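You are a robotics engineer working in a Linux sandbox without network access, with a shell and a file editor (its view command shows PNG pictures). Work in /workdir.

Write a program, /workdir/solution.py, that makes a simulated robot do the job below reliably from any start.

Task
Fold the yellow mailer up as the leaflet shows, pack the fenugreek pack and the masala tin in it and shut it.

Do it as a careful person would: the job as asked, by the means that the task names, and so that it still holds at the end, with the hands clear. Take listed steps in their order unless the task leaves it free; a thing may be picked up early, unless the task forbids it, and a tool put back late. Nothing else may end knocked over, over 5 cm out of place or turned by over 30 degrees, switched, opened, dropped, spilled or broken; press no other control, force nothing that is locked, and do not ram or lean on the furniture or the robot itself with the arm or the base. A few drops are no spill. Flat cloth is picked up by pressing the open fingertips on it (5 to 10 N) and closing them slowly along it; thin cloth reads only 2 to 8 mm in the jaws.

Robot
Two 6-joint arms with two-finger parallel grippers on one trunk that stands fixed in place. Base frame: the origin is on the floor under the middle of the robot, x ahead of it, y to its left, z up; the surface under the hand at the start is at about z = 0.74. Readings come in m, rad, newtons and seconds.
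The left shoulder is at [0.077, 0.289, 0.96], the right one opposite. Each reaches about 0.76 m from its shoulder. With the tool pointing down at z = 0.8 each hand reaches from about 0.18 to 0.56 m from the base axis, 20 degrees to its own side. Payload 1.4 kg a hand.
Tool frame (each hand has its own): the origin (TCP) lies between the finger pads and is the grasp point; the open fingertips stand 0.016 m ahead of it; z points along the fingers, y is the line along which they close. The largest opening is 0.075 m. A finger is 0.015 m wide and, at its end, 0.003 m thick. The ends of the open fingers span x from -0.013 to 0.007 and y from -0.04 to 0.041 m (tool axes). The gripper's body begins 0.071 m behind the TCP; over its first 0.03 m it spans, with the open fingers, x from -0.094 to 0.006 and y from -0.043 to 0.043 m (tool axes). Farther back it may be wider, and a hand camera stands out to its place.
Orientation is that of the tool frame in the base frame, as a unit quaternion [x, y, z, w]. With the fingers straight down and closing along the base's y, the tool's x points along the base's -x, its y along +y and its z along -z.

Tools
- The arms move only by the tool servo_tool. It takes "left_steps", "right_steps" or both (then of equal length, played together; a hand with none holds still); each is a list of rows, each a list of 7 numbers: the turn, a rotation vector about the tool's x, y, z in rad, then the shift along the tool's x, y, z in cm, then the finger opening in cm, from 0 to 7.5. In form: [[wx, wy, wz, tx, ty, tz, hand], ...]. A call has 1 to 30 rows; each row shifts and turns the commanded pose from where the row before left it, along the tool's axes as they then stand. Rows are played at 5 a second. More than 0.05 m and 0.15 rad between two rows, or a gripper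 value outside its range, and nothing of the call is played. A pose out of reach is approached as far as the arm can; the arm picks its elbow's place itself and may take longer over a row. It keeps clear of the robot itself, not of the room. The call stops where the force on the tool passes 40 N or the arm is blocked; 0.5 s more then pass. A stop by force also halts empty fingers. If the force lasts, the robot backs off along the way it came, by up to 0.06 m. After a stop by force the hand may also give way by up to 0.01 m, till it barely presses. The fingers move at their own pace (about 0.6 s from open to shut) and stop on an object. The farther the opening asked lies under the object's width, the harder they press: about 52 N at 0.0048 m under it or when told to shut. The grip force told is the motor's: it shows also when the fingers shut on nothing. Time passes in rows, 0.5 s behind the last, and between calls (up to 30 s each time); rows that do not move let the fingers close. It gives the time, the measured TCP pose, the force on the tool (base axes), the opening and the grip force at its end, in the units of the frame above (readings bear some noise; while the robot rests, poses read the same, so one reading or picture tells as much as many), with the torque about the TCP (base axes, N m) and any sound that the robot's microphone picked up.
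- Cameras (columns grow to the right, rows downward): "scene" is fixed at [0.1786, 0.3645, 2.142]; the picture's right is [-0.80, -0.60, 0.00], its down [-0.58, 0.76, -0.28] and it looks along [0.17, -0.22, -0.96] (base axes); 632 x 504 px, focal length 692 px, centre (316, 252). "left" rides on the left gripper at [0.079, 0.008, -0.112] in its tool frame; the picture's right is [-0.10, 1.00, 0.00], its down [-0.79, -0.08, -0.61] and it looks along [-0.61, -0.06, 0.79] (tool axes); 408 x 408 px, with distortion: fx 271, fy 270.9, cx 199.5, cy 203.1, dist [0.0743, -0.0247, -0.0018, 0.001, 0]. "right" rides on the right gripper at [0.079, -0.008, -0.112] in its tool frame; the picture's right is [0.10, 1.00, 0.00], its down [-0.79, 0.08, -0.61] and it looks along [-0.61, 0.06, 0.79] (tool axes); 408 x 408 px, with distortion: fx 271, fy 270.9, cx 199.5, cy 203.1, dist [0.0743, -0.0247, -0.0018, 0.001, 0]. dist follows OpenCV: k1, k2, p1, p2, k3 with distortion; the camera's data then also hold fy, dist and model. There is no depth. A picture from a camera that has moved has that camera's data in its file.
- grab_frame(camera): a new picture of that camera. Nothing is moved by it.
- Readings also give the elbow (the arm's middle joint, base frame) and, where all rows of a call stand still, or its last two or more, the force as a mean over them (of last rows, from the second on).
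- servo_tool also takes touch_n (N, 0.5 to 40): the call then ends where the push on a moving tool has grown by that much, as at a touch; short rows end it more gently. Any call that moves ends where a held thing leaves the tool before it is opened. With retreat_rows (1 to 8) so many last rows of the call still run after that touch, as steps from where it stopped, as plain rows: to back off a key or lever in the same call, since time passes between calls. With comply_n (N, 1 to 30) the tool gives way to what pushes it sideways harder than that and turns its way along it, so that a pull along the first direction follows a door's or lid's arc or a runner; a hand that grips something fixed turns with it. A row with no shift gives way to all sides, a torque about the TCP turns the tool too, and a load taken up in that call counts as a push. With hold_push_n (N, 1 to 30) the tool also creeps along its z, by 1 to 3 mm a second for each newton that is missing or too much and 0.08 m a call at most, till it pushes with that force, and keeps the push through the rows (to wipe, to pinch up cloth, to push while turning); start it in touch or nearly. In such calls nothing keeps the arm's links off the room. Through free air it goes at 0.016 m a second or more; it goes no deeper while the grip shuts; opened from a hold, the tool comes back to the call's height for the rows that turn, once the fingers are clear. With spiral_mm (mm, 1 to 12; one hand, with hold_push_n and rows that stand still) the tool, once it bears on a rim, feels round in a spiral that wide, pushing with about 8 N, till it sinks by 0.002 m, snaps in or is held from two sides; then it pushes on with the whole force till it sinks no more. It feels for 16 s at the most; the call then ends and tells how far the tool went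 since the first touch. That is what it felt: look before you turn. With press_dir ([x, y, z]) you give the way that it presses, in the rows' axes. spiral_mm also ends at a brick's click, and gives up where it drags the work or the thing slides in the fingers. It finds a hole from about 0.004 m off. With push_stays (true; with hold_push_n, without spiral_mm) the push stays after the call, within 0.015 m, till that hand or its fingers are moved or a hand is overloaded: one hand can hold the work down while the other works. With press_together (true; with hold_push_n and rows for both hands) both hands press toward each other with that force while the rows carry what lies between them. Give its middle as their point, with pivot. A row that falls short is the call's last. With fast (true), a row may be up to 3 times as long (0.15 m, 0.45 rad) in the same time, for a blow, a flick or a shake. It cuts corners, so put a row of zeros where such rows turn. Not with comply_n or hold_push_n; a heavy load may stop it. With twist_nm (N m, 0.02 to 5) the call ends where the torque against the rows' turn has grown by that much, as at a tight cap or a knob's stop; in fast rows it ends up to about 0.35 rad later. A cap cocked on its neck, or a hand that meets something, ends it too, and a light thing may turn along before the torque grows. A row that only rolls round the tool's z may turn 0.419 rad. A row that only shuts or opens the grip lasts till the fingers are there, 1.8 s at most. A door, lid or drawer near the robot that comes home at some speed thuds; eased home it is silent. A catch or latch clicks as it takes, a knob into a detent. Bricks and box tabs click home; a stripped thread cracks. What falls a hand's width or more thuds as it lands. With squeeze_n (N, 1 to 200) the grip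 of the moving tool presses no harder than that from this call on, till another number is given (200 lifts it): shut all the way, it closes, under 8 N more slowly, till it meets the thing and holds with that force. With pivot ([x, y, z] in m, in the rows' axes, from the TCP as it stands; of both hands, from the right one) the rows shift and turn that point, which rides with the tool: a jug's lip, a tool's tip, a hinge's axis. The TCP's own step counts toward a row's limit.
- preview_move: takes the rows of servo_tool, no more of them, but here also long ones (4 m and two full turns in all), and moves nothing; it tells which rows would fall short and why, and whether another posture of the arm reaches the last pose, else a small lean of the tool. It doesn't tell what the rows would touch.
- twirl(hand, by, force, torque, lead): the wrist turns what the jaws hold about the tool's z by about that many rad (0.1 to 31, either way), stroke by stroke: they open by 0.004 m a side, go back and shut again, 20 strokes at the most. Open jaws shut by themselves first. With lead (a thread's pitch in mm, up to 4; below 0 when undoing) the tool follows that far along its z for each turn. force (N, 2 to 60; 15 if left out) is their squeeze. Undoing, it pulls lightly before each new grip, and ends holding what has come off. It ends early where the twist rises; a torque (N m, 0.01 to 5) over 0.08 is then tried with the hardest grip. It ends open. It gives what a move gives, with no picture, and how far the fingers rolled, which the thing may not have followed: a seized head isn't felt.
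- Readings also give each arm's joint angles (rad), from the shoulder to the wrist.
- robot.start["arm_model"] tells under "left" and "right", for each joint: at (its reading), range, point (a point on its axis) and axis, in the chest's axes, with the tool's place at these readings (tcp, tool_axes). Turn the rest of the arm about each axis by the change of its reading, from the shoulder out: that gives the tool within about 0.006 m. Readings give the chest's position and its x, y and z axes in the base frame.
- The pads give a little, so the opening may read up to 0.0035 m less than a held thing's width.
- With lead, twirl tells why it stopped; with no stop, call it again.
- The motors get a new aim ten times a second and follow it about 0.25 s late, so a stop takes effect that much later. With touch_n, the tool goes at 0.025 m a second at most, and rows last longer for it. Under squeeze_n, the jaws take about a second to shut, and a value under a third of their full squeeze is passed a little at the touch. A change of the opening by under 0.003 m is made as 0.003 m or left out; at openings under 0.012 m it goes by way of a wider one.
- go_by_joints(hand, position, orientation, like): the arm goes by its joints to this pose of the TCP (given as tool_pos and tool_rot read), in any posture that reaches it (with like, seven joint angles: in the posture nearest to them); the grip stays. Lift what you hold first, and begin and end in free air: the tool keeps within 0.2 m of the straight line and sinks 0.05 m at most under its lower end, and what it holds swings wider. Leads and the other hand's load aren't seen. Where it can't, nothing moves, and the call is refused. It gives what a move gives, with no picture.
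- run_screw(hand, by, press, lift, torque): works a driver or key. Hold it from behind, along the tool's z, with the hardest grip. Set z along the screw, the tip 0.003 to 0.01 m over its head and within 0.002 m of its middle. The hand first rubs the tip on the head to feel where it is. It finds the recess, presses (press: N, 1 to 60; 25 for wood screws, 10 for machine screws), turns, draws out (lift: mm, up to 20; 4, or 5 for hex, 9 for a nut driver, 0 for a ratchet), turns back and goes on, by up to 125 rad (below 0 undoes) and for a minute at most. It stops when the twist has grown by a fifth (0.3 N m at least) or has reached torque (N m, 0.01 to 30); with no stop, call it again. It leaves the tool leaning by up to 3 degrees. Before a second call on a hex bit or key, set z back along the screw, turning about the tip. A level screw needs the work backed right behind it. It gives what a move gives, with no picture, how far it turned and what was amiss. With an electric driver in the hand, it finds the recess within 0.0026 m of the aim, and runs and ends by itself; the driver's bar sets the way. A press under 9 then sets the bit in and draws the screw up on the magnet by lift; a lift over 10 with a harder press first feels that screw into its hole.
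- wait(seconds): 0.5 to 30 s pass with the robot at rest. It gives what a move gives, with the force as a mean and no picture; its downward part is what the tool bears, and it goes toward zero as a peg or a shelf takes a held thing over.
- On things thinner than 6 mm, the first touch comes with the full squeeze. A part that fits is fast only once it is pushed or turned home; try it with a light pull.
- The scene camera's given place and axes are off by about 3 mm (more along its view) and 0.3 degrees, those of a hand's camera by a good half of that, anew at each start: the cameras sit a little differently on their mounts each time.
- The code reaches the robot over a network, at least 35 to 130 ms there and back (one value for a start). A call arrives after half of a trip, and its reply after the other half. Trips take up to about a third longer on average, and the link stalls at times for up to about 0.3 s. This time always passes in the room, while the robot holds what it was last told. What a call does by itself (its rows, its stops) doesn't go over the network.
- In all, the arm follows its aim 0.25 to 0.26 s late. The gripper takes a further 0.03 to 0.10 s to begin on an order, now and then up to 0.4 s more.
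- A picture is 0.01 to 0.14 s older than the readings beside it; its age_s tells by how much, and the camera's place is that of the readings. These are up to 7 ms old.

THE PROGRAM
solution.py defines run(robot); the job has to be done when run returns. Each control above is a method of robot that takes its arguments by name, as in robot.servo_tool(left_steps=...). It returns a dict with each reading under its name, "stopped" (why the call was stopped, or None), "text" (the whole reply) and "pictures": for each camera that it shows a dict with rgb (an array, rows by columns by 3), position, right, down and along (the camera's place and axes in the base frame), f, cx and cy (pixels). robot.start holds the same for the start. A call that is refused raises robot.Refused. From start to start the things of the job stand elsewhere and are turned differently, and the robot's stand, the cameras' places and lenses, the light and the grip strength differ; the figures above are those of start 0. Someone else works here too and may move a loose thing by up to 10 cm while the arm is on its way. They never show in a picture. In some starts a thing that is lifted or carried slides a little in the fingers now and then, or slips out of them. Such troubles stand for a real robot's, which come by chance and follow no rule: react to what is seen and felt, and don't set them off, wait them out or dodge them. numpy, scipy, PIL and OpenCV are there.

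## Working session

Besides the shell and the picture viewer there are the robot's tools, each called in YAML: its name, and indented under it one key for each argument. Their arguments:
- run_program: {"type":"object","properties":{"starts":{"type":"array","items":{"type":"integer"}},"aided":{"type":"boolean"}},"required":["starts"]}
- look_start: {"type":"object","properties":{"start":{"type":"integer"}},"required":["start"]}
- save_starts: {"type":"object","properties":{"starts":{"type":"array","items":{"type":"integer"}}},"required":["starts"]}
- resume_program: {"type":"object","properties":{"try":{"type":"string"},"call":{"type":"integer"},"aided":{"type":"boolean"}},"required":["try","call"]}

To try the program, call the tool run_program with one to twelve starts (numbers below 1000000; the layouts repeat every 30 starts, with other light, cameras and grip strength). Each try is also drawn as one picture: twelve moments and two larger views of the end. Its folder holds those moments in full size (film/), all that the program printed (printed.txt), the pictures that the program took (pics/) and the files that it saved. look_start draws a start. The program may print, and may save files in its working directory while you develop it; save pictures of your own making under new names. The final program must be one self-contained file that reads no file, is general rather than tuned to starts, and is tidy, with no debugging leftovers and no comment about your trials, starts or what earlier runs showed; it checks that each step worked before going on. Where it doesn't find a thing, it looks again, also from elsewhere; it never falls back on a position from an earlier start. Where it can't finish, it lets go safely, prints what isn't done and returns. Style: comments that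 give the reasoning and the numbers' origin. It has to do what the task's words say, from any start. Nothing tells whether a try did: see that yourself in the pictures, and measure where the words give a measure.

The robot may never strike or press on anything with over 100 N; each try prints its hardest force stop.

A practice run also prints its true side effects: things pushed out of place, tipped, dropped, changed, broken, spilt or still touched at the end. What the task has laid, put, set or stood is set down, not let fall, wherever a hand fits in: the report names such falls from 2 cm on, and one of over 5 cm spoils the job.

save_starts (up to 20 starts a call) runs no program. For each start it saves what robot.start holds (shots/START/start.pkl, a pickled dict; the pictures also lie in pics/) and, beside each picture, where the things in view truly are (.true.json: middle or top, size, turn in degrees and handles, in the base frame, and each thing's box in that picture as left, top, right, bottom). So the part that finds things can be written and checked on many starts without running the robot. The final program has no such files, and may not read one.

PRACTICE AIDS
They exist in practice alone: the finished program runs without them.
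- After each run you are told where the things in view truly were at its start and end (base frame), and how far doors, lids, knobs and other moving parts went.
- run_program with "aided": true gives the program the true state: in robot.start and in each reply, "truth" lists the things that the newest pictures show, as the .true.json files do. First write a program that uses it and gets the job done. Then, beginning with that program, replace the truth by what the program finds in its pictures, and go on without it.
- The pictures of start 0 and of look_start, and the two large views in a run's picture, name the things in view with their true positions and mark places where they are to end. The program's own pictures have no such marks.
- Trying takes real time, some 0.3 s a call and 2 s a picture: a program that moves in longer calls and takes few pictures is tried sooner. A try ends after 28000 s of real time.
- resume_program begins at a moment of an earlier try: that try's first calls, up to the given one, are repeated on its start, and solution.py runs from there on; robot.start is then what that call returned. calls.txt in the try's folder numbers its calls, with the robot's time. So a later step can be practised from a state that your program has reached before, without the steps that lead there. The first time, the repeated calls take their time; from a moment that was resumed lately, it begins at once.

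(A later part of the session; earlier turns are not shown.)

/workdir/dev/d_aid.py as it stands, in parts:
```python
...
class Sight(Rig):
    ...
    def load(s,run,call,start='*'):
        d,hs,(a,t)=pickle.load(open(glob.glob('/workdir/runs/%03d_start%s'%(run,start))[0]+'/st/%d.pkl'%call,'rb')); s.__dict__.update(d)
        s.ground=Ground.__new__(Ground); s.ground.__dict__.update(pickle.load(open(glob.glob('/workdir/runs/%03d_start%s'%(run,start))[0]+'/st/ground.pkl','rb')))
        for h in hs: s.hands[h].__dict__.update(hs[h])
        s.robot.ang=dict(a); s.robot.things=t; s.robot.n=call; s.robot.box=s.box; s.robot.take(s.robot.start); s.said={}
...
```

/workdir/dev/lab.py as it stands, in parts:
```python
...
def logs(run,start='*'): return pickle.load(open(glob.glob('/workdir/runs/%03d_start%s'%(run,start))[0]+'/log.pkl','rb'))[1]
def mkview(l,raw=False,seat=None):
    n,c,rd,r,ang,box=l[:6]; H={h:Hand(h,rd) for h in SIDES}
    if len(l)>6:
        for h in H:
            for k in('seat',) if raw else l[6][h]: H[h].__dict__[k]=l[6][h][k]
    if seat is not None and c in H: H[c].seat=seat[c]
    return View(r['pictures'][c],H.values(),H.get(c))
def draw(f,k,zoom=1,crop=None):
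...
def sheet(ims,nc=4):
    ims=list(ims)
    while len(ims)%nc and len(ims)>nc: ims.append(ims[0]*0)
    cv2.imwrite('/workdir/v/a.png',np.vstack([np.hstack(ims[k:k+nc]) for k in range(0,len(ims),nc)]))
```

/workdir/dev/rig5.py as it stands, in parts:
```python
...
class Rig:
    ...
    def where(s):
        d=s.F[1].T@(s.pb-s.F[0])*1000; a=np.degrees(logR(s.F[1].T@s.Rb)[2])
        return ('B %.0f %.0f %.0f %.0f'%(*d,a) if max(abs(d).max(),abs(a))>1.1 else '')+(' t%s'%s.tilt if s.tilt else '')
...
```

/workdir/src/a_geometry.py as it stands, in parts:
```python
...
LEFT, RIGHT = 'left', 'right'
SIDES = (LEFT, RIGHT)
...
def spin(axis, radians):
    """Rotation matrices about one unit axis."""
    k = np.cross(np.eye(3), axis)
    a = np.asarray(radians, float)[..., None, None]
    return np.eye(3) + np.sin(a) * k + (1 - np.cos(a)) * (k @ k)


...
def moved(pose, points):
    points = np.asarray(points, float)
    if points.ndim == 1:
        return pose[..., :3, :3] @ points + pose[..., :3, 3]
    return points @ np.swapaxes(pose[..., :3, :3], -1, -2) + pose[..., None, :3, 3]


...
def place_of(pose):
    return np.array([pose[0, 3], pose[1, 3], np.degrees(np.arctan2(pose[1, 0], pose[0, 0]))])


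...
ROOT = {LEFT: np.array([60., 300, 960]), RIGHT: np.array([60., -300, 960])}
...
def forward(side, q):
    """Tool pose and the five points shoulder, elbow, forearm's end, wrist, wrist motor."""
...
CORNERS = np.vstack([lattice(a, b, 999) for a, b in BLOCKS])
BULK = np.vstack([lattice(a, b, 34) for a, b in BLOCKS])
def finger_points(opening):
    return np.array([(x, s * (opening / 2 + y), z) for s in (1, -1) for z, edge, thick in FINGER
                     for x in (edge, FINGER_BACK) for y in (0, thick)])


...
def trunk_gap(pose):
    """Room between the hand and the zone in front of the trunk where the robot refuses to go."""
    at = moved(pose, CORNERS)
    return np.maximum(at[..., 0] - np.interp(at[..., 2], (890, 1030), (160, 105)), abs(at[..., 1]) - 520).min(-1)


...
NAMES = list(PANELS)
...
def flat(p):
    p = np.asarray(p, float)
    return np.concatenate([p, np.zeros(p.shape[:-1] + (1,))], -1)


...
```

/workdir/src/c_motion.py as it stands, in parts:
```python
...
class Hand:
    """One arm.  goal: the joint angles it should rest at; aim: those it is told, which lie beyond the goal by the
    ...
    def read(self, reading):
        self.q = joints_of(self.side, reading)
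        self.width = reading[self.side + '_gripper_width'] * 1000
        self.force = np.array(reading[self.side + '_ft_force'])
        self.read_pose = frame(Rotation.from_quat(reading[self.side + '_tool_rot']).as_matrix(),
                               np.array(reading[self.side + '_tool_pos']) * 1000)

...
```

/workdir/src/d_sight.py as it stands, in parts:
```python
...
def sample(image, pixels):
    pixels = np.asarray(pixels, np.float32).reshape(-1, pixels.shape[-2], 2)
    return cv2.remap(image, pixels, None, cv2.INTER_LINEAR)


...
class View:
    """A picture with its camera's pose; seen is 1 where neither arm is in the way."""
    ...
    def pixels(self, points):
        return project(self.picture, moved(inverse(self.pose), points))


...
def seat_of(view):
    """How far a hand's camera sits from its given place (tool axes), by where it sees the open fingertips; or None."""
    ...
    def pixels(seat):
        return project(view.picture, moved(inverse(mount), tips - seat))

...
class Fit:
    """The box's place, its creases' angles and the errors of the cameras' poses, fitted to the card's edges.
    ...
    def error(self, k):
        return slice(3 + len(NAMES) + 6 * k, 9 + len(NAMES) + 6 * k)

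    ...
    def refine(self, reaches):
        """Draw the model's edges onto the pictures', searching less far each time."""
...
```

run_program:
  starts: [19,0,10,5]
  aided: true

```text
start 19: the program ran to its end; ended at 363 s after 688 calls; force stops 0; side effects: none; picture: runs/065_start19/film.png
truly, at the start (base frame, m): yellow mailer middle [0.354, 0.083, 0.741], turned -92.0 degrees; fenugreek pack middle [0.507, -0.314, 0.758], turned -88.0 degrees; yellow mailer inside top [0.358, 0.083, 0.743], turned -92.0 degrees; masala tin middle [0.413, -0.318, 0.758], turned -88.0 degrees; yellow mailer front wall middle [0.261, 0.086, 0.741], turned to 0.0 degrees (shut 90.0, open 0.0); yellow mailer right front ear middle [0.258, -0.042, 0.741], turned to -0.0 degrees (shut 90.0, open 0.0); yellow mailer right outer wall middle [0.35, -0.052, 0.741], turned to 0.0 degrees (shut 90.0, open 0.0); yellow mailer left front ear middle [0.266, 0.213, 0.741], turned to -0.0 degrees (shut 90.0, open 0.0); yellow mailer right inner wall middle [0.348, -0.121, 0.741], turned to 0.0 degrees (shut 90.0, open 0.0); yellow mailer right wall top middle [0.349, -0.087, 0.741], turned to 0.0 degrees (shut 90.0, open 0.0); yellow mailer left outer wall middle [0.358, 0.218, 0.741], turned to 0.0 degrees (shut 90.0, open 0.0); yellow mailer back wall middle [0.447, 0.08, 0.741], turned to -0.0 degrees (shut 90.0, open 0.0); bamboo board middle [0.46, -0.316, 0.744], turned -88.0 degrees; yellow mailer right back ear middle [0.442, -0.047, 0.741], turned to 0.0 degrees (shut 90.0, open 0.0); yellow mailer left wall top middle [0.359, 0.253, 0.741], turned to 0.0 degrees (shut 90.0, open 0.0); yellow mailer left back ear middle [0.45, 0.208, 0.741],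 turned to 0.0 degrees (shut 90.0, open 0.0)
truly, at the end (base frame, m): yellow mailer middle [0.354, 0.083, 0.741], turned -92.0 degrees; fenugreek pack middle [0.507, -0.314, 0.758], turned -88.0 degrees; yellow mailer inside top [0.358, 0.083, 0.743], turned -92.0 degrees; masala tin middle [0.413, -0.318, 0.758], turned -88.0 degrees; yellow mailer left outer wall middle [0.358, 0.218, 0.741], turned to 0.0 degrees (shut 90.0, open 0.0); yellow mailer left wall top middle [0.359, 0.253, 0.741], turned to 0.0 degrees (shut 90.0, open 0.0); yellow mailer left back ear middle [0.45, 0.208, 0.741], turned to 0.0 degrees (shut 90.0, open 0.0); yellow mailer left inner wall middle [0.36, 0.287, 0.741], turned to 0.0 degrees (shut 90.0, open 0.0); yellow mailer left front ear middle [0.266, 0.213, 0.741], turned to -0.0 degrees (shut 90.0, open 0.0); yellow mailer back wall middle [0.447, 0.08, 0.741], turned to -0.0 degrees (shut 90.0, open 0.0); yellow mailer front wall middle [0.261, 0.086, 0.741], turned to 0.0 degrees (shut 90.0, open 0.0); yellow mailer left lid wing middle [0.543, 0.193, 0.741], turned to 0.0 degrees (shut 90.0, open 0.0); yellow mailer lid middle [0.538, 0.077, 0.741], turned to -0.0 degrees (shut 90.0, open 0.0); yellow mailer right outer wall middle [0.35, -0.052, 0.741], turned to 0.0 degrees (shut 90.0, open 0.0); yellow mailer right back ear middle [0.442, -0.047, 0.741], turned to 0.0 degrees (shut 90.0, open 0.0); yellow mailer right front ear middle [0.258, -0.042, 0.741], turned to -0.0 degrees (shut 90.0, open 0.0)
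truly, parts that move: yellow mailer front wall turns from 90 (shut) to 0 (open) degrees: 0 at the start, 0 to 0 on the way, 0 at the end; yellow mailer right front ear turns from 90 (shut) to 0 (open) degrees: -0 at the start, -0 to -0 on the way, -0 at the end; yellow mailer right outer wall turns from 90 (shut) to 0 (open) degrees: 0 at the start, 0 to 0 on the way, 0 at the end; yellow mailer left front ear turns from 90 (shut) to 0 (open) degrees: -0 at the start, -0 to -0 on the way, -0 at the end; yellow mailer right inner wall turns from 90 (shut) to 0 (open) degrees: 0 at the start, 0 to 0 on the way, 0 at the end; yellow mailer right wall top turns from 90 (shut) to 0 (open) degrees: 0 at the start, 0 to 0 on the way, 0 at the end; yellow mailer left outer wall turns from 90 (shut) to 0 (open) degrees: 0 at the start, 0 to 0 on the way, 0 at the end; yellow mailer back wall turns from 90 (shut) to 0 (open) degrees: -0 at the start, -0 to -0 on the way, -0 at the end

start 0: the program ran to its end; ended at 7 s after 3 calls; force stops 0; side effects: none; picture: runs/065_start0/film.png
truly, at the start (base frame, m): yellow mailer middle [0.398, 0.166, 0.741], turned -63.0 degrees; fenugreek pack middle [0.498, -0.222, 0.758], turned -40.0 degrees; yellow mailer inside top [0.402, 0.168, 0.743], turned -63.0 degrees; masala tin middle [0.438, -0.294, 0.758], turned -40.0 degrees; yellow mailer front wall middle [0.316, 0.124, 0.741], turned to 0.0 degrees (shut 90.0, open 0.0); yellow mailer right front ear middle [0.374, 0.011, 0.741], turned to -0.0 degrees (shut 90.0, open 0.0); yellow mailer left front ear middle [0.259, 0.238, 0.741], turned to -0.0 degrees (shut 90.0, open 0.0); yellow mailer right outer wall middle [0.459, 0.046, 0.741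], turned to 0.0 degrees (shut 90.0, open 0.0); yellow mailer left outer wall middle [0.338, 0.287, 0.741], turned to 0.0 degrees (shut 90.0, open 0.0); yellow mailer back wall middle [0.482, 0.208, 0.741], turned to -0.0 degrees (shut 90.0, open 0.0); yellow mailer right wall top middle [0.475, 0.015, 0.741], turned to 0.0 degrees (shut 90.0, open 0.0); yellow mailer left wall top middle [0.322, 0.318, 0.741], turned to 0.0 degrees (shut 90.0, open 0.0); yellow mailer right inner wall middle [0.491, -0.016, 0.741], turned to 0.0 degrees (shut 90.0, open 0.0); yellow mailer right back ear middle [0.538, 0.094, 0.741], turned to 0.0 degrees (shut 90.0, open 0.0); yellow mailer left inner wall middle [0.306, 0.348, 0.741], turned to 0.0 degrees (shut 90.0, open 0.0); yellow mailer left back ear middle [0.423, 0.321, 0.741], turned to 0.0 degrees (shut 90.0, open 0.0)
truly, at the end (base frame, m): yellow mailer middle [0.398, 0.166, 0.741], turned -63.0 degrees; fenugreek pack middle [0.498, -0.222, 0.758], turned -40.0 degrees; yellow mailer inside top [0.402, 0.168, 0.743], turned -63.0 degrees; masala tin middle [0.438, -0.294, 0.758], turned -40.0 degrees; yellow mailer left inner wall middle [0.306, 0.348, 0.741], turned to 0.0 degrees (shut 90.0, open 0.0); yellow mailer left wall top middle [0.322, 0.318, 0.741], turned to 0.0 degrees (shut 90.0, open 0.0); yellow mailer left outer wall middle [0.338, 0.287, 0.741], turned to 0.0 degrees (shut 90.0, open 0.0); yellow mailer left back ear middle [0.423, 0.321, 0.741], turned to 0.0 degrees (shut 90.0, open 0.0); yellow mailer left front ear middle [0.259, 0.238, 0.741], turned to -0.0 degrees (shut 90.0, open 0.0); yellow mailer left lid wing middle [0.512, 0.353, 0.741], turned to 0.0 degrees (shut 90.0, open 0.0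); yellow t-shirt middle [0.633, -0.491, 0.772], its own corners (two of the hem, then the upper outer ends) [[0.554, -0.495, 0.741], [0.626, -0.487, 0.741], [0.682, -0.589, 0.741], [0.578, -0.414, 0.741]], the middle of its top edge [0.717, -0.514, 0.745], 21% lying open; bamboo board middle [0.468, -0.258, 0.744], turned -40.0 degrees
truly, parts that move: yellow mailer front wall turns from 90 (shut) to 0 (open) degrees: 0 at the start, 0 to 0 on the way, 0 at the end; yellow mailer right front ear turns from 90 (shut) to 0 (open) degrees: -0 at the start, -0 to -0 on the way, -0 at the end; yellow mailer left front ear turns from 90 (shut) to 0 (open) degrees: -0 at the start, -0 to -0 on the way, -0 at the end; yellow mailer right outer wall turns from 90 (shut) to 0 (open) degrees: 0 at the start, 0 to 0 on the way, 0 at the end; yellow mailer left outer wall turns from 90 (shut) to 0 (open) degrees: 0 at the start, 0 to 0 on the way, 0 at the end; yellow mailer back wall turns from 90 (shut) to 0 (open) degrees: -0 at the start, -0 to -0 on the way, -0 at the end; yellow mailer right wall top turns from 90 (shut) to 0 (open) degrees: 0 at the start, 0 to 0 on the way, 0 at the end; yellow mailer left wall top turns from 90 (shut) to 0 (open) degrees: 0 at the start, 0 to 0 on the way, 0 at the end

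start 10: the program ran to its end; ended at 5 s after 3 calls; force stops 0; side effects: none; picture: runs/065_start10/film.png
truly, at the start (base frame, m): yellow mailer middle [0.498, 0.187, 0.741], turned -65.0 degrees; fenugreek pack middle [0.527, -0.17, 0.758], turned -81.0 degrees; yellow mailer inside top [0.501, 0.188, 0.743], turned -65.0 degrees; masala tin middle [0.434, -0.185, 0.758], turned -81.0 degrees; yellow mailer left inner wall middle [0.411, 0.371, 0.741], turned to 0.0 degrees (shut 90.0, open 0.0); yellow mailer left wall top middle [0.425, 0.34, 0.741], turned to 0.0 degrees (shut 90.0, open 0.0); yellow mailer left front ear middle [0.36, 0.263, 0.741], turned to -0.0 degrees (shut 90.0, open 0.0); yellow mailer left outer wall middle [0.44, 0.309, 0.741], turned to 0.0 degrees (shut 90.0, open 0.0); yellow mailer left back ear middle [0.526, 0.341, 0.741], turned to 0.0 degrees (shut 90.0, open 0.0); bamboo board middle [0.48, -0.177, 0.744], turned -81.0 degrees
truly, at the end (base frame, m): yellow mailer middle [0.498, 0.187, 0.741], turned -65.0 degrees; fenugreek pack middle [0.527, -0.17, 0.758], turned -81.0 degrees; yellow mailer inside top [0.501, 0.188, 0.743], turned -65.0 degrees; masala tin middle [0.434, -0.185, 0.758], turned -81.0 degrees; yellow mailer left inner wall middle [0.411, 0.371, 0.741], turned to 0.0 degrees (shut 90.0, open 0.0); yellow mailer left wall top middle [0.425, 0.34, 0.741], turned to 0.0 degrees (shut 90.0, open 0.0); yellow mailer left outer wall middle [0.44, 0.309, 0.741], turned to 0.0 degrees (shut 90.0, open 0.0); yellow mailer left front ear middle [0.36, 0.263, 0.741], turned to -0.0 degrees (shut 90.0, open 0.0); yellow mailer left back ear middle [0.526, 0.341, 0.741], turned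 to 0.0 degrees (shut 90.0, open 0.0)
truly, parts that move: yellow mailer left inner wall turns from 90 (shut) to 0 (open) degrees: 0 at the start, 0 to 0 on the way, 0 at the end; yellow mailer left wall top turns from 90 (shut) to 0 (open) degrees: 0 at the start, 0 to 0 on the way, 0 at the end; yellow mailer left front ear turns from 90 (shut) to 0 (open) degrees: -0 at the start, -0 to -0 on the way, -0 at the end; yellow mailer left outer wall turns from 90 (shut) to 0 (open) degrees: 0 at the start, 0 to 0 on the way, 0 at the end; yellow mailer left back ear turns from 90 (shut) to 0 (open) degrees: 0 at the start, 0 to 0 on the way, 0 at the end

start 5: the program ran to its end; ended at 324 s after 190 calls; force stops 0; side effects: none; picture: runs/065_start5/film.png
truly, at the start (base frame, m): yellow mailer middle [0.369, 0.042, 0.741], turned -112.0 degrees; fenugreek pack middle [0.512, -0.346, 0.758], turned -109.0 degrees; yellow mailer inside top [0.373, 0.04, 0.743], turned -112.0 degrees; masala tin middle [0.423, -0.316, 0.758], turned -109.0 degrees; yellow mailer front wall middle [0.283, 0.076, 0.741], turned to 0.0 degrees (shut 90.0, open 0.0); yellow mailer right front ear middle [0.237, -0.043, 0.741], turned to -0.0 degrees (shut 90.0, open 0.0); yellow mailer right outer wall middle [0.32, -0.084, 0.741], turned to 0.0 degrees (shut 90.0, open 0.0); yellow mailer left front ear middle [0.331, 0.194, 0.741], turned to -0.0 degrees (shut 90.0, open 0.0); yellow mailer right wall top middle [0.307, -0.116, 0.741], turned to 0.0 degrees (shut 90.0, open 0.0); yellow mailer left outer wall middle [0.419, 0.167, 0.741], turned to 0.0 degrees (shut 90.0, open 0.0); yellow mailer back wall middle [0.456, 0.008, 0.741], turned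 to -0.0 degrees (shut 90.0, open 0.0); yellow mailer right inner wall middle [0.294, -0.148, 0.741], turned to 0.0 degrees (shut 90.0, open 0.0); yellow mailer right back ear middle [0.408, -0.11, 0.741], turned to 0.0 degrees (shut 90.0, open 0.0); yellow mailer left wall top middle [0.432, 0.2, 0.741], turned to 0.0 degrees (shut 90.0, open 0.0); yellow mailer left back ear middle [0.502, 0.126, 0.741], turned to 0.0 degrees (shut 90.0, open 0.0); yellow mailer left inner wall middle [0.445, 0.232, 0.741], turned to 0.0 degrees (shut 90.0, open 0.0)
truly, at the end (base frame, m): yellow mailer middle [0.369, 0.042, 0.741], turned -112.0 degrees; fenugreek pack middle [0.512, -0.346, 0.758], turned -109.0 degrees; yellow mailer inside top [0.373, 0.04, 0.743], turned -112.0 degrees; masala tin middle [0.423, -0.316, 0.758], turned -109.0 degrees; bamboo board middle [0.467, -0.331, 0.744], turned -109.0 degrees; blue napkin middle [0.642, 0.618, 0.765], its own corners [[0.6, 0.626, 0.741], [0.638, 0.728, 0.741], [0.592, 0.637, 0.789], [0.707, 0.494, 0.743]], 21% lying open; yellow t-shirt middle [0.633, -0.591, 0.772], its own corners (two of the hem, then the upper outer ends) [[0.554, -0.595, 0.741], [0.626, -0.587, 0.741], [0.682, -0.689, 0.741], [0.578, -0.514, 0.741]], the middle of its top edge [0.717, -0.614, 0.745], 21% lying open
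truly, parts that move: yellow mailer front wall turns from 90 (shut) to 0 (open) degrees: 0 at the start, 0 to 0 on the way, 0 at the end; yellow mailer right front ear turns from 90 (shut) to 0 (open) degrees: -0 at the start, -0 to -0 on the way, -0 at the end; yellow mailer right outer wall turns from 90 (shut) to 0 (open) degrees: 0 at the start, 0 to 0 on the way, 0 at the end; yellow mailer left front ear turns from 90 (shut) to 0 (open) degrees: -0 at the start, -0 to -0 on the way, -0 at the end; yellow mailer right wall top turns from 90 (shut) to 0 (open) degrees: 0 at the start, 0 to 0 on the way, 0 at the end; yellow mailer left outer wall turns from 90 (shut) to 0 (open) degrees: 0 at the start, 0 to 0 on the way, 0 at the end; yellow mailer back wall turns from 90 (shut) to 0 (open) degrees: -0 at the start, -0 to -0 on the way, -0 at the end; yellow mailer right inner wall turns from 90 (shut) to 0 (open) degrees: 0 at the start, 0 to 0 on the way, 0 at the end
```

```bash
cd /workdir; cat runs/065_start*/out.txt | cut -c1-200 | head -20; cat > dev/t.py <<'EOF'
exec(open('/workdir/dev/lab.py').read())
import re,collections
D=pickle.load(open('/workdir/runs/065_start19/D.pkl','rb'))
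print(collections.Counter(re.sub(r'[\d.]+','#',t.split('\n')[0])[:160] for q,t in D).most_common(12))
print([t for q,t in D if 'body' in t][0][:900])
EOF
python3 dev/t.py
```

```text
3 !! ['the right forearm leant on something, up to 51 N', 'stopped in row 10 (right hand): the arm was blocked; the commanded pose is now the measured one']
TROUBLE the right arm was stopped: stopped in row 10 (right hand): the arm was blocked; the commanded pose is now the measured one
3 !! ['the right forearm leant on something, up to 16 N', 'stopped in row 8 (right hand): the arm was blocked (forearm on something outside); the commanded pose is now the measured one']
TROUBLE the right arm was stopped: stopped in row 8 (right hand): the arm was blocked (forearm on something outside); the commanded pose is now the measured one
[('every row is in reach', 301), ("left hand would fall short: row # (row #: the arm would meet the robot's body; short by # m and # rad; no clear posture reaches the last pose from here)", 73), ("left hand would fall short: row # (row #: the arm would meet the robot's body; short by # m and # rad; no clear posture reaches the last pose from here; it does", 60), ("left hand would fall short: row #, # (row #: the arm would meet the robot's body; short by # m and # rad; no clear posture reaches the last pose from here)", 54), ("left hand would fall short: row #, #, # (row #: the arm would meet the robot's body; short by # m and # rad; no clear posture reaches the last pose from here)", 8), ("left hand would fall short: row #, # (row #: the arm would meet the robot's body; short by # m and # rad; another posture of the arm reaches the last pose)", 2), ("left hand would fall short: row #, #, #, # (row #: the arm would meet the robot's body; short by # m and # rad; no clear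 posture reaches the last pose from here", 1), ("left hand would fall short: row #, # (row #: the arm would meet the robot's body; short by # m and # rad; no clear posture reaches the last pose from here; it d", 1)]
left hand would fall short: row 5 (row 5: the arm would meet the robot's body; short by 0.024 m and 0.07 rad; no clear posture reaches the last pose from here)
```

View /workdir/runs/065_start0/film.png

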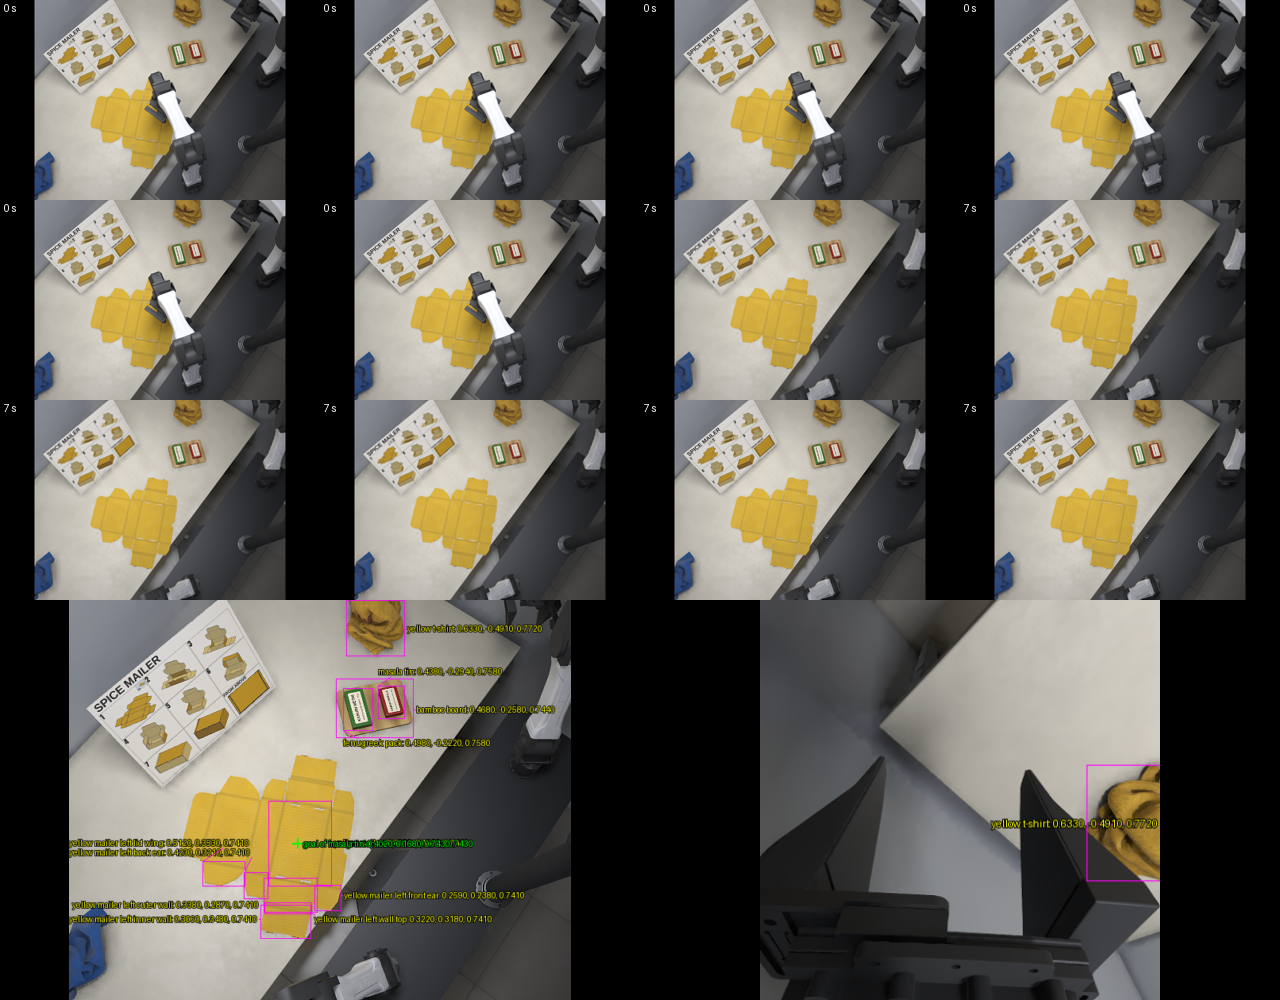

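```bash
cd /workdir; cat > dev/t.py <<'EOF'
exec(open('/workdir/dev/lab.py').read())
import re,collections
D=pickle.load(open('/workdir/runs/065_start19/D.pkl','rb'))
Q=[];L=[];B=[]
for q,t in D:
    m=re.search(r'fall short: row ([\d, ]+)',t); bad=[int(x) for x in m[1].replace(' ','').split(',')] if m else []
    for i in range(1,6):
        if bad and i>bad[0]: break
        Q.append(q[i]); L.append(i in bad)
    if bad and bad[0]<5 and 5 in bad: Q.append(q[5]); L.append(True)
Q=np.array(Q);L=np.array(L); print(len(L),L.sum())
P,pt=forward(LEFT,Q); C=moved(P,BULK)
pickle.dump((Q,L),open('/tmp/QL.pkl','wb'))
# own arm: distance of hand parts to upper arm / base column
def seg(p,a,b):
    e=b-a; s=np.clip(((p-a[:,None])*e[:,None]).sum(-1)/(e*e).sum(-1)[:,None],0,1); return np.linalg.norm(p-a[:,None]-s[...,None]*e[:,None],axis=-1)
F=np.concatenate([C,moved(P,finger_points(75))],1)
base=np.broadcast_to(ROOT[LEFT],(len(Q),3))
f={'upper':seg(F,pt[:,0],pt[:,1]).min(1),'base':seg(F,base-100*Z,base).min(1),'axis':np.hypot(F[...,0],F[...,1]).min(1),'x':F[...,0].min(1),'trunk':trunk_gap(P),'wristx':pt[:,3,0]}
for k,v in f.items():
    th=np.sort(v); err=[((v<t)!=L).sum() for t in th]; print(k,th[np.argmin(err)].round(),min(err),'max bad',v[L].max().round(),'min good',v[~L].min().round())
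im=np.full((700,1400,3),255,np.uint8)
i=F[...,0].argmin(1); p=F[np.arange(len(F)),i]
for a,l in zip(p,L):
    c=(0,0,255) if l else (0,160,0)
    if a[0]<260:
        cv2.circle(im,(int(a[1]+250),int(650-a[0]*2.4)),3,c,-1); cv2.circle(im,(int(a[2]+250),int(650-a[0]*2.4)),3,c,-1)
for x in range(0,260,50): cv2.line(im,(0,int(650-x*2.4)),(1400,int(650-x*2.4)),(200,200,200)); cv2.putText(im,str(x),(0,int(650-x*2.4)),0,.5,(0,0,0))
for y in list(range(-200,600,100))+[800,900,1000,1100]: cv2.putText(im,str(y),(y+250,690),0,.5,(0,0,0))
cv2.imwrite('v/a.png',im)
EOF
python3 dev/t.py
```

```text
2490 265
upper 55.0 227 max bad 265.0 min good 27.0
base 89.0 209 max bad 379.0 min good 55.0
axis 142.0 207 max bad 448.0 min good 19.0
x 88.0 172 max bad 158.0 min good -33.0
trunk -40.0 141 max bad 48.0 min good -179.0
wristx 191.0 175 max bad 322.0 min good 48.0
```

View /workdir/v/a.png

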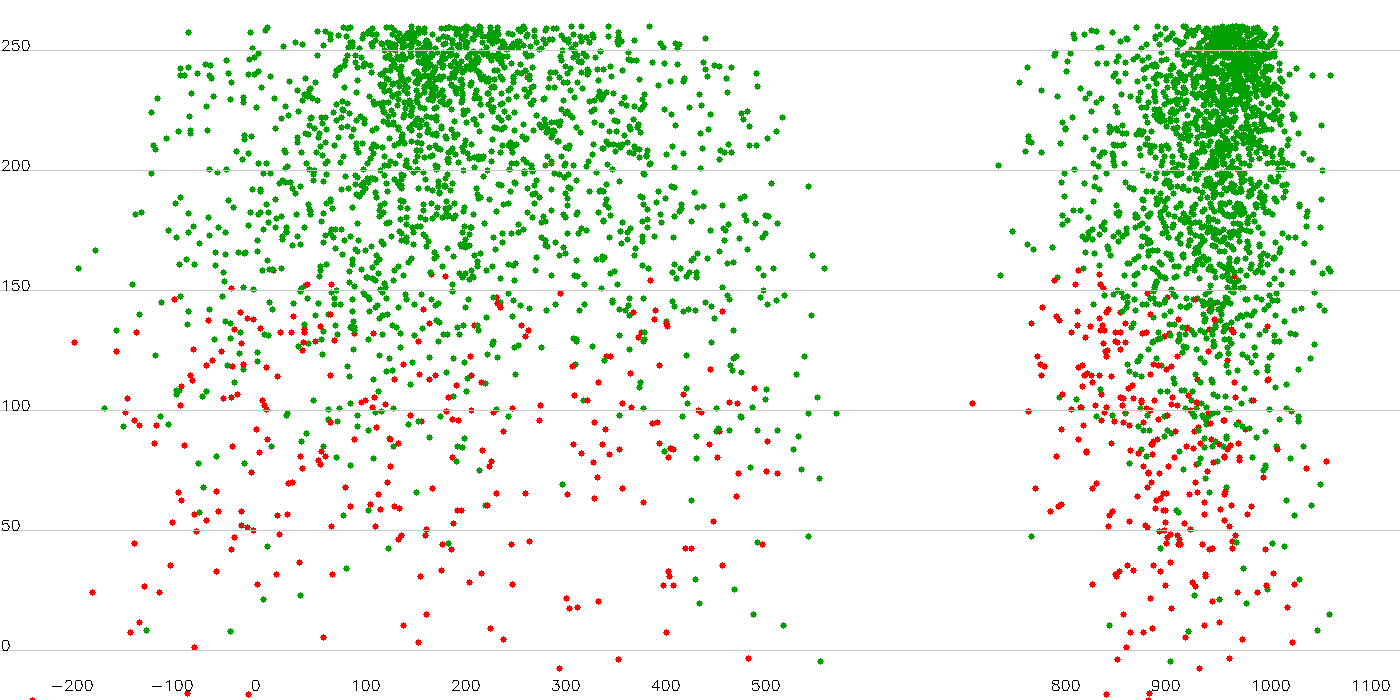

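```bash
cd /workdir; cat > dev/t.py <<'EOF'
exec(open('/workdir/dev/lab.py').read())
from scipy.optimize import minimize
Q,L=pickle.load(open('/tmp/QL.pkl','rb'))
P,pt=forward(LEFT,Q); k=moved(P,BULK)[...,0].min(1)<200; Q,L,P,pt=Q[k],L[k],P[k],pt[k]
def seg(p,a,b):
    e=b-a; s=np.clip(((p-a[:,None])*e[:,None]).sum(-1)/(e*e).sum(-1)[:,None],0,1); return np.linalg.norm(p-a[:,None]-s[...,None]*e[:,None],axis=-1)
def gaps(x):
    H=moved(P,np.linspace((x[0],0,x[1]),(x[2],0,x[3]),6))
    box=np.linalg.norm(np.maximum(np.stack([H[...,0]-x[4],abs(H[...,1])-x[5],H[...,2]-x[6]],-1),0),axis=-1).min(1)-x[7]
    base=np.broadcast_to(ROOT[LEFT],(len(Q),3))
    return np.stack([box,seg(H,base-x[8]*Z,base+x[11]*Z).min(1)-x[9],seg(H,pt[:,0],pt[:,1]).min(1)-x[10]])
def loss(x): g=gaps(x).min(0); return np.logaddexp(0,np.where(L,g,-g)/4).sum()
best=None; rnd=np.random.default_rng(0)
for i in range(4):
    x0=np.array([0,0,-44,-166,90,400,850,70,80,100,80,20.])+rnd.normal(0,15,12)
    r=minimize(loss,x0,method='Powell',options=dict(maxfev=3000)); g=gaps(r.x); print(r.fun.round(),r.x,((g.min(0)<0)!=L).sum(),np.bincount(g.argmin(0)[L]),g.min(0)[L].max().round(),g.min(0)[~L].min().round())
    if best is None or r.fun<best.fun: best=r
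Q=np.radians([[-40,15,140,19,10,54]]); P,pt=forward(LEFT,Q); print(gaps(best.x).T,moved(P,CORNERS)[0][:,0].min())
EOF
python3 dev/t.py
```

```text
126.0 [ -29.3  -38.8    7.8 -122.8  147.   407.2  842.3   78.4  119.   130.    70.7   -2. ] 46 [232  32] 20.0 -28.0
126.0 [ -29.1  -40.9    6.6 -123.6  147.8  406.4  844.8   77.5  137.1  130.4   70.    -3.2] 48 [232  32] 21.0 -28.0
127.0 [ -29.1  -42.2    2.  -119.9  158.8  416.7  855.9   64.5  177.8  130.4   17.9    9.8] 44 [233  31] 18.0 -27.0
127.0 [ -28.6  -43.9    1.4 -117.7  153.3  414.1  852.8   71.   127.9  126.3  110.9   25.8] 46 [237  18   9] 19.0 -27.0
[[ 26.2 101.5 152.5]] 202.45420205746
```

```bash
cd /workdir; cat > dev/t.py <<'EOF'
exec(open('/workdir/dev/lab.py').read())
from scipy.optimize import minimize
Q,L=pickle.load(open('/tmp/QL.pkl','rb'))
P,pt=forward(LEFT,Q); k=moved(P,BULK)[...,0].min(1)<200; Q,L,P,pt=Q[k],L[k],P[k],pt[k]
def gaps(x):
    S=x[:12].reshape(4,3); H=moved(P,np.c_[S[:,0],0*S[:,0],S[:,1]]); b=x[12:]
    box=np.linalg.norm(np.maximum(np.stack([H[...,0]-b[0],abs(H[...,1])-b[1],H[...,2]-b[2]],-1),0),axis=-1)-S[:,2]
    e=H-ROOT[LEFT]; col=np.hypot(np.hypot(e[...,0],e[...,1]),np.maximum(e[...,2]-b[4],0))-S[:,2]-b[3]
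    return np.concatenate([box,col],1).T
def loss(x): g=gaps(x).min(0); return np.logaddexp(0,np.where(L,g,-g)/3).sum()
best=None; rnd=np.random.default_rng(0)
for i in range(5):
    x0=np.array([0,-10,55, -40,-70,70, 40,-110,60, -44,-166,60, 150,400,850,60,30.])+rnd.normal(0,10,17)
    r=minimize(loss,x0,method='BFGS',options=dict(maxiter=200,eps=.05)); g=gaps(r.x); print(r.fun.round(),r.x.round(),((g.min(0)<0)!=L).sum(),np.bincount(g.argmin(0)[L]),g.min(0)[L].max().round(),g.min(0)[~L].min().round())
    if best is None or r.fun<best.fun: best=r
for c in (15,16,35,36):
    try: d,hs,_=pickle.load(open('/workdir/runs/064_start19/st/%d.pkl'%c,'rb'))
    except Exception: continue
    P,pt=forward(LEFT,hs[LEFT]['aim'][None]); print(c,gaps(best.x).T,P[0,:3,3])
EOF
python3 dev/t.py
```

```text
76.0 [ -21.  -22.   49.  -33.  -59.   67.   76. -118.   20.  -57. -181.   53.  161.  422.  855.   63.   20.] 30 [ 88 116  20   3   0  15  17   5] 11.0 -27.0
76.0 [ -22.  -23.   54.  -33.  -57.   70.   76. -119.   23.  -51. -184.   52.  158.  419.  852.   60.   23.] 30 [ 93 113  20   3   0  14  16   5] 12.0 -28.0
76.0 [ -21.  -21.   49.  -33.  -58.   67.   76. -117.   20.  -44. -171.   49.  161.  422.  854.   64.   20.] 31 [ 87 117  19   4   0  15  17   5] 11.0 -28.0
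72.0 [ -21.  -18.   48.  -34.  -57.   66.   76. -113.   19.  -47. -211.   62.  162.  422.  851.   63.   14.] 24 [ 93 107  19   3   0  15  17  10] 10.0 -28.0
75.0 [ -21.  -23.   49.  -33.  -59.   66.   76. -118.   19.  -47. -186.   46.  161.  422.  856.   64.   18.] 29 [ 94 111  20   3   0  15  16   5] 11.0 -27.0
15 [[ 33.3  16.   72.4  79.2 133.  119.4 117.1 119.6]] [243.6 155.5 744.4]
16 [[ 49.1  29.3  82.8  92.  150.6 134.2 128.9 124.1]] [260.7 146.1 757.7]
36 [[ 39.6  22.2  77.8  82.9 134.9 121.7 121.7 123.7]] [249.9 160.2 744.7]
```

```bash
cd /workdir; cat > dev/t.py <<'EOF'
exec(open('/workdir/dev/lab.py').read())
from scipy.optimize import minimize
Q,L=pickle.load(open('/tmp/QL.pkl','rb'))
P,pt=forward(LEFT,Q); k=moved(P,BULK)[...,0].min(1)<220; Q,L,P,pt=Q[k],L[k],P[k],pt[k]
G=[CORNERS[:8],finger_points(75),CORNERS[8:24],CORNERS[24:]]
def gaps(x):
    o=[]
    for g,r in zip(G,x[5:]):
        H=moved(P,g); b=x
        o.append(np.linalg.norm(np.maximum(np.stack([H[...,0]-b[0],abs(H[...,1])-b[1],H[...,2]-b[2]],-1),0),axis=-1).min(1)-r)
        e=H-ROOT[LEFT]; o.append(np.hypot(np.hypot(e[...,0],e[...,1]),np.maximum(e[...,2]-b[4],0)).min(1)-r-b[3])
    return np.array(o)
def loss(x): g=gaps(x).min(0); return np.logaddexp(0,np.where(L,g,-g)/3).sum()
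best=None; rnd=np.random.default_rng(0)
for i in range(3):
    x0=np.array([120,400,820,60,30.,30,30,30,30])+rnd.normal(0,10,9)
    r=minimize(loss,x0,method='BFGS',options=dict(maxiter=200,eps=.05)); g=gaps(r.x); print(r.fun.round(),r.x.round(),((g.min(0)<0)!=L).sum(),np.bincount(g.argmin(0)[L]),g.min(0)[L].max().round(),g.min(0)[~L].min().round())
    if best is None or r.fun<best.fun: best=r
for c in (14,15,16,35,36,37):
    try: d,hs,_=pickle.load(open('/workdir/runs/064_start19/st/%d.pkl'%c,'rb'))
    except Exception: continue
    P,pt=forward(LEFT,hs[LEFT]['aim'][None]); print(c,gaps(best.x).T,P[0,:3,3],[moved(P[0],g)[moved(P[0],g)[:,0].argmin()] for g in G[:2]])
EOF
python3 dev/t.py; grep -n "" runs/064_start19/calls.txt | sed -n 14,19p | cut -c1-200
```

```text
60.0 [140. 423. 848.  46.  22.  26.  21.   6.  23.] 31 [ 71   5 136  12  17  17   2   5] 5.0 -10.0
60.0 [146. 426. 851.  51.  20.  17.  16.   3.  20.] 25 [ 44   4 140  14  15  20  23   5] 7.0 -8.0
60.0 [140. 423. 848.  46.  22.  26.  21.   6.  23.] 31 [ 71   5 136  12  17  17   2   5] 5.0 -10.0
15 [[ 29.8 112.5  19.  108.2  82.9 120.6  48.9 130. ]] [243.6 155.5 744.4] [array([195.5,  76.9, 821.7]), array([180. ,  91.8, 819.7])]
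16 [[ 42.4 125.1  31.7 123.3  93.8 131.1  61.6 135.7]] [260.7 146.1 757.7] [array([207.5,  78. , 874.3]), array([192.7,  84.3, 830.8])]
36 [[ 36.2 115.5  25.4 110.3  88.4 125.5  55.  134.1]] [249.9 160.2 744.7] [array([202. ,  79.9, 820.3]), array([186.3,  94.8, 818.6])]
37 [[ 45.4 127.6  34.6 124.7  97.1 135.1  65.1 140.8]] [261.2 146.5 754.6] [array([211.2,  70.1, 832.9]), array([195.6,  84.8, 830. ])]
14:14 18.4 s servo_tool
15:15 19.6 s servo_tool
16:16 20.6 s servo_tool
17:17 21.4 s servo_tool
18:18 24.1 s servo_tool
19:19 24.1 s grab_frame
```

```bash
cd /workdir; cat > dev/cal.py <<'EOF'
exec(open('/workdir/dev/lab.py').read())
out={}
for st in (19,5):
    Lg=logs(65,st); box=Lg[1][5]; seats={h:[] for h in SIDES}
    f=Fit([mkview(Lg[1])],place_of(box),{},[8,8,2]+[0]*len(NAMES)).refine((8,6,4,3,2,2)); print(st,place_of(box),f.x[:3])
    place=np.r_[place_of(box)[:2],f.x[2]]
    for l in Lg:
        if l[1] in SIDES:
            e=seat_of(mkview(l,True))
            if e is not None: seats[l[1]].append(e)
    seat={h:np.median(seats[h],0) for h in SIDES}; print(seat,[np.std(seats[h],0) for h in SIDES])
    for l in Lg:
        if l[1] not in SIDES: continue
        v=mkview(l,True,seat); v.doubt=np.diag(np.square([4,4,4,12,12,12.]))
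        f=Fit([v],place,{},[0]*(3+len(NAMES))).refine((40,30,24,16,10,6,4,3,2,2)); e=f.error(0); C=np.linalg.inv(f.sureness)[e,e]
        out.setdefault((st,l[1]),[]).append((v.rider.q,f.x[e],C,f.met.mean(),v.rider.read_pose,l[6][l[1]]['aim']-l[6][l[1]]['goal']))
pickle.dump(out,open('/tmp/cal.pkl','wb'))
for k,o in out.items():
    E=np.array([a[1] for a in o]); print(k,'mean',E.mean(0),'sd',E.std(0),'fit sd',np.median([np.sqrt(np.diag(a[2])) for a in o],0),'met',np.sort([a[3] for a in o])[:4])
EOF
time python3 dev/cal.py
```

```text
19 [354.  83. -92.] [348.   82.3 -91.8]
{'left': array([-1.4,  0.7,  4. ]), 'right': array([ 1.6,  1.1, -0.6])} [array([1.4, 0.8, 0.6]), array([1.5, 1. , 1. ])]
5 [ 369.   42. -112.] [ 371.4   42.7 -111.7]
{'left': array([-3.4,  3. ,  4.7]), 'right': array([-3.2, -1.9,  0.7])} [array([0.9, 1.2, 0.5]), array([0.9, 1.3, 0.3])]
(19, 'left') mean [-0.8 -1.1  1.9 -1.9  1.7  0.3] sd [0.7 0.6 0.4 2.2 1.8 2.9] fit sd [0.3 0.2 0.2 0.7 1.6 0.9] met [0.7 0.7 0.8 0.8]
(19, 'right') mean [ 1.2  0.2 -1.7 -1.2 -1.6  0.1] sd [0.7 0.4 0.5 2.  2.6 1.9] fit sd [0.3 0.2 0.2 0.8 1.6 1. ] met [0.7 0.7 0.8 0.8]
(5, 'left') mean [-1.5  3.2  1.1  3.4  7.9  0.3] sd [1.1 0.7 0.6 3.1 3.7 5.7] fit sd [0.3 0.2 0.2 0.9 1.5 0.9] met [0.7 0.7 0.7 0.8]
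(5, 'right') mean [ 0.8 -3.7  2.6 -5.4  5.6  2.1] sd [0.8 1.5 0.4 1.9 3.4 3.3] fit sd [0.3 0.3 0.2 0.9 1.4 0.9] met [0.6 0.7 0.7 0.7]
real	0m7.422s
user	0m7.333s
sys	0m0.192s
```

```bash
cd /workdir; cat > dev/t.py <<'EOF'
exec(open('/workdir/dev/lab.py').read())
out=pickle.load(open('/tmp/cal.pkl','rb'))
def jac(side,q):
    pose,at=forward(side,q); heading=spin(Z,q[0])
    axes=np.array([Z]+[heading[:,1]]*3+[(heading@spin(Y,q[1:4].sum()))[:,0],pose[:3,2]]); anch=np.vstack([ROOT[side],at[:4],at[3]])
    J=np.vstack([axes.T,np.radians(np.cross(axes,pose[:3,3]-anch)).T])
    com=[(at[0]+at[1])/2,(at[1]+at[2])/2,(at[2]+at[3])/2,at[3],moved(pose,(-30,0,-90))]; m=[1.3,1,.4,.4,.9]; first=[1,2,3,4,5]
    tau=np.array([sum(np.cross(c-anch[j],-9.81*w*Z)@axes[j]/1000 for c,w,f in zip(com,m,first) if f>=j) for j in range(6)])
    return J,tau,pose[:3,:3]
for (st,side),o in out.items():
  for name in('const','offs','offs+tool','+grav','+gain','+sign','+grav+sign','+dir','+grav+gain'):
    A=[];b=[];W=[]
    for q,e,C,met,P,lead in o:
        J,tau,R=jac(side,q); cols=[np.eye(6)[:,3:5]]; pr=[2,2]
        if name=='const': cols=[np.eye(6)]; pr=[5]*6
        else: cols+=[J]; pr+=[3]*6
        if name not in('const','offs'): cols+=[block_diag(R,R)]; pr+=[.2]*3+[3]*3
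        if 'grav' in name: cols+=[J[:,1:]*tau[1:]]; pr+=[.5,.5,2,2,2]
        if 'gain' in name: cols+=[J*(q-np.mean([a[0] for a in o],0))]; pr+=[1]*6
        if 'sign' in name: cols+=[J[:,1:]*np.tanh(tau[1:]*20)]; pr+=[1]*5
        if 'dir' in name: cols+=[J*np.sign(lead)]; pr+=[1]*6
        A.append(np.hstack(cols)); b.append(e); W.append(np.linalg.cholesky(np.linalg.inv(C+np.diag([.1]*3+[.4]*3)**2)).T)
    AA=np.vstack([w@a for w,a in zip(W,A)]+[np.diag(1/np.array(pr))]); bb=np.concatenate([w@a for w,a in zip(W,b)]+[np.zeros(len(pr))])
    x=np.linalg.lstsq(AA,bb,rcond=None)[0]; r=np.array([e-a@x for a,e in zip(A,b)])
    print(st,side,'%-11s'%name,'chi %.2f'%np.sqrt(((AA@x-bb)**2).mean()),r.std(0),x.round(1) if name in('offs+tool','+grav+sign') else '')
EOF
python3 dev/t.py
```

```text
19 left const       chi 2.91 [0.7 0.6 0.4 2.2 1.8 2.9] 
19 left offs        chi 2.02 [0.3 0.5 0.3 1.6 1.6 2.5] 
19 left offs+tool   chi 1.64 [0.3 0.6 0.3 1.6 1.4 2.6] [-2.9  1.7  0.4 -0.8  1.7 -2.5  0.4 -1.7 -0.1 -0.1 -0.   2.2 -1.5 -1.2]
19 left +grav       chi 1.43 [0.4 0.5 0.3 1.6 1.4 2.4] 
19 left +gain       chi 1.52 [0.3 0.5 0.3 1.5 1.3 2.5] 
19 left +sign       chi 1.58 [0.3 0.6 0.3 1.6 1.4 2.5] 
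19 left +grav+sign  chi 1.41 [0.3 0.5 0.3 1.6 1.4 2.4] [-2.3  0.8  0.5 -1.8  1.4 -2.2  0.4 -1.6 -0.1 -0.1 -0.   1.8 -1.3  0.1  0.1  0.1  0.5  0.2  1.  -0.2  0.2  0.  -0.   0.1]
19 left +dir        chi 1.49 [0.3 0.6 0.2 1.5 1.5 2.5] 
19 left +grav+gain  chi 1.37 [0.3 0.5 0.3 1.6 1.4 2.3] 
19 right const       chi 2.75 [0.7 0.4 0.5 2.  2.6 1.9] 
19 right offs        chi 1.66 [0.5 0.3 0.3 1.3 2.3 1.1] 
19 right offs+tool   chi 1.47 [0.4 0.3 0.4 1.1 2.2 1.2] [-4.2 -1.1 -0.5  0.1  0.1 -0.9 -0.5  1.6 -0.  -0.3  0.   0.5  0.8 -1.1]
19 right +grav       chi 1.23 [0.4 0.3 0.3 1.1 2.3 1. ] 
19 right +gain       chi 1.26 [0.4 0.3 0.4 1.1 2.2 1.1] 
19 right +sign       chi 1.36 [0.4 0.3 0.3 1.1 2.2 1.2] 
19 right +grav+sign  chi 1.19 [0.4 0.3 0.3 1.1 2.3 1. ] [-2.7 -1.2 -0.3 -1.1  0.2 -1.  -0.4  1.8 -0.1 -0.2  0.   0.6  0.6  0.2  0.1  0.   0.4  0.4 -3.1 -0.1  0.   0.  -0.   0.4]
19 right +dir        chi 1.08 [0.4 0.3 0.3 1.1 2.2 1.2] 
19 right +grav+gain  chi 1.19 [0.4 0.3 0.3 1.1 2.3 1. ] 
5 left const       chi 7.19 [1.1 0.7 0.6 3.1 3.7 5.7] 
5 left offs        chi 1.96 [0.6 0.4 0.4 1.5 2.5 1.6] 
5 left offs+tool   chi 1.74 [0.5 0.4 0.4 1.5 2.4 1.5] [11.2  0.5  1.7  0.2  0.5  2.1  3.3  0.4 -0.1 -0.3  0.   2.3 -0.1 -0.8]
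5 left +grav       chi 1.44 [0.5 0.3 0.4 1.2 2.4 1.5] 
5 left +gain       chi 1.52 [0.5 0.3 0.3 1.5 2.3 1.6] 
5 left +sign       chi 1.49 [0.5 0.4 0.4 1.4 2.4 1.5] 
5 left +grav+sign  chi 1.37 [0.5 0.3 0.4 1.2 2.4 1.5] [ 9.5  1.4  1.6  0.3 -1.   2.3  3.2  0.3 -0.1 -0.1  0.   1.8  0.3  0.8 -0.   0.2  0.2  0.5 -0.7  0.  -0.1  0.1 -0.1  0.2]
5 left +dir        chi 1.53 [0.5 0.4 0.3 1.5 2.3 1.5] 
5 left +grav+gain  chi 1.37 [0.5 0.3 0.3 1.2 2.4 1.5] 
5 right const       chi 5.56 [0.8 1.5 0.4 1.9 3.4 3.3] 
5 right offs        chi 1.84 [0.5 0.3 0.3 1.6 2.3 1.6] 
5 right offs+tool   chi 1.67 [0.4 0.3 0.3 1.4 2.2 1.5] [-15.    4.2  -0.4  -0.5   0.7  -3.4   0.7  -3.6   0.1  -0.1  -0.   -0.4   1.   -0. ]
5 right +grav       chi 1.47 [0.4 0.3 0.3 1.2 2.1 1.2] 
5 right +gain       chi 1.35 [0.4 0.3 0.3 1.2 1.9 1.4] 
5 right +sign       chi 1.56 [0.4 0.3 0.3 1.3 2.2 1.5] 
5 right +grav+sign  chi 1.42 [0.4 0.3 0.3 1.2 2.1 1.2] [-13.3   4.2  -0.2  -1.7   1.   -3.4   0.8  -3.4   0.1  -0.1  -0.   -0.3   1.    1.3   0.1   0.    0.4   0.2  -2.4  -0.2   0.1   0.1   0.1   0.4]
5 right +dir        chi 1.27 [0.4 0.3 0.2 1.3 1.9 1.3] 
5 right +grav+gain  chi 1.32 [0.4 0.3 0.3 1.2 1.9 1.4] 
```

```bash
cd /workdir; cat > dev/t.py <<'EOF'
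exec(open('/workdir/dev/lab.py').read())
from util import load
for st in (0,10):
    d,hs,_=pickle.load(open('/workdir/runs/065_start%d/st/3.pkl'%st,'rb')); P,pt=forward(RIGHT,hs[RIGHT]['q']); print(st,pt[2:].round(),moved(P,CORNERS)[:,1].min())
Lg=logs(65,19); print(max(abs(forward(l[1],Hand(l[1],l[2]).q)[0]-Hand(l[1],l[2]).read_pose).max() for l in Lg if l[1] in SIDES))
print(np.array([np.r_[load(s)[0]['left_tool_pos'],load(s)[0]['right_tool_pos']]*1000 for s in range(30)]).round().astype(int)[::3].tolist())
ims=[]
for s in range(0,30):
    st=load(s)[0]; v=View(st['pictures']['scene'],[]); g=np.stack(np.meshgrid(np.arange(800,-100,-5),np.arange(950,-950,-5),indexing='ij'),-1)
    im=sample(v.picture['rgb'],v.pixels(flat(g)+740*Z))[...,::-1].copy()
    for y in(-600,600): cv2.line(im,((950-y)//5,0),((950-y)//5,180),(0,0,255))
    cv2.putText(im,str(s),(5,15),0,.5,(255,255,255)); ims.append(im)
sheet(ims,4)
EOF
python3 dev/t.py
```

```text
0 [[ 289. -607. 1197.]
 [ 289. -606. 1123.]
 [ 328. -659. 1122.]] -672.5573703893924
10 [[ 308. -566. 1207.]
 [ 307. -565. 1133.]
 [ 352. -613. 1132.]] -630.4695404536734
0.6920546543897217
[[311, 115, 951, 264, -466, 967], [322, 73, 953, 235, -498, 979], [334, 514, 952, 257, -469, 970], [313, 110, 991, 325, -526, 954], [274, 439, 966, 301, -550, 952], [307, 135, 952, 263, -465, 975], [328, 224, 950, 314, -110, 986], [307, 249, 950, 289, -416, 948], [321, 83, 952, 306, -130, 951], [291, 168, 1013, 269, -458, 1014]]
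```

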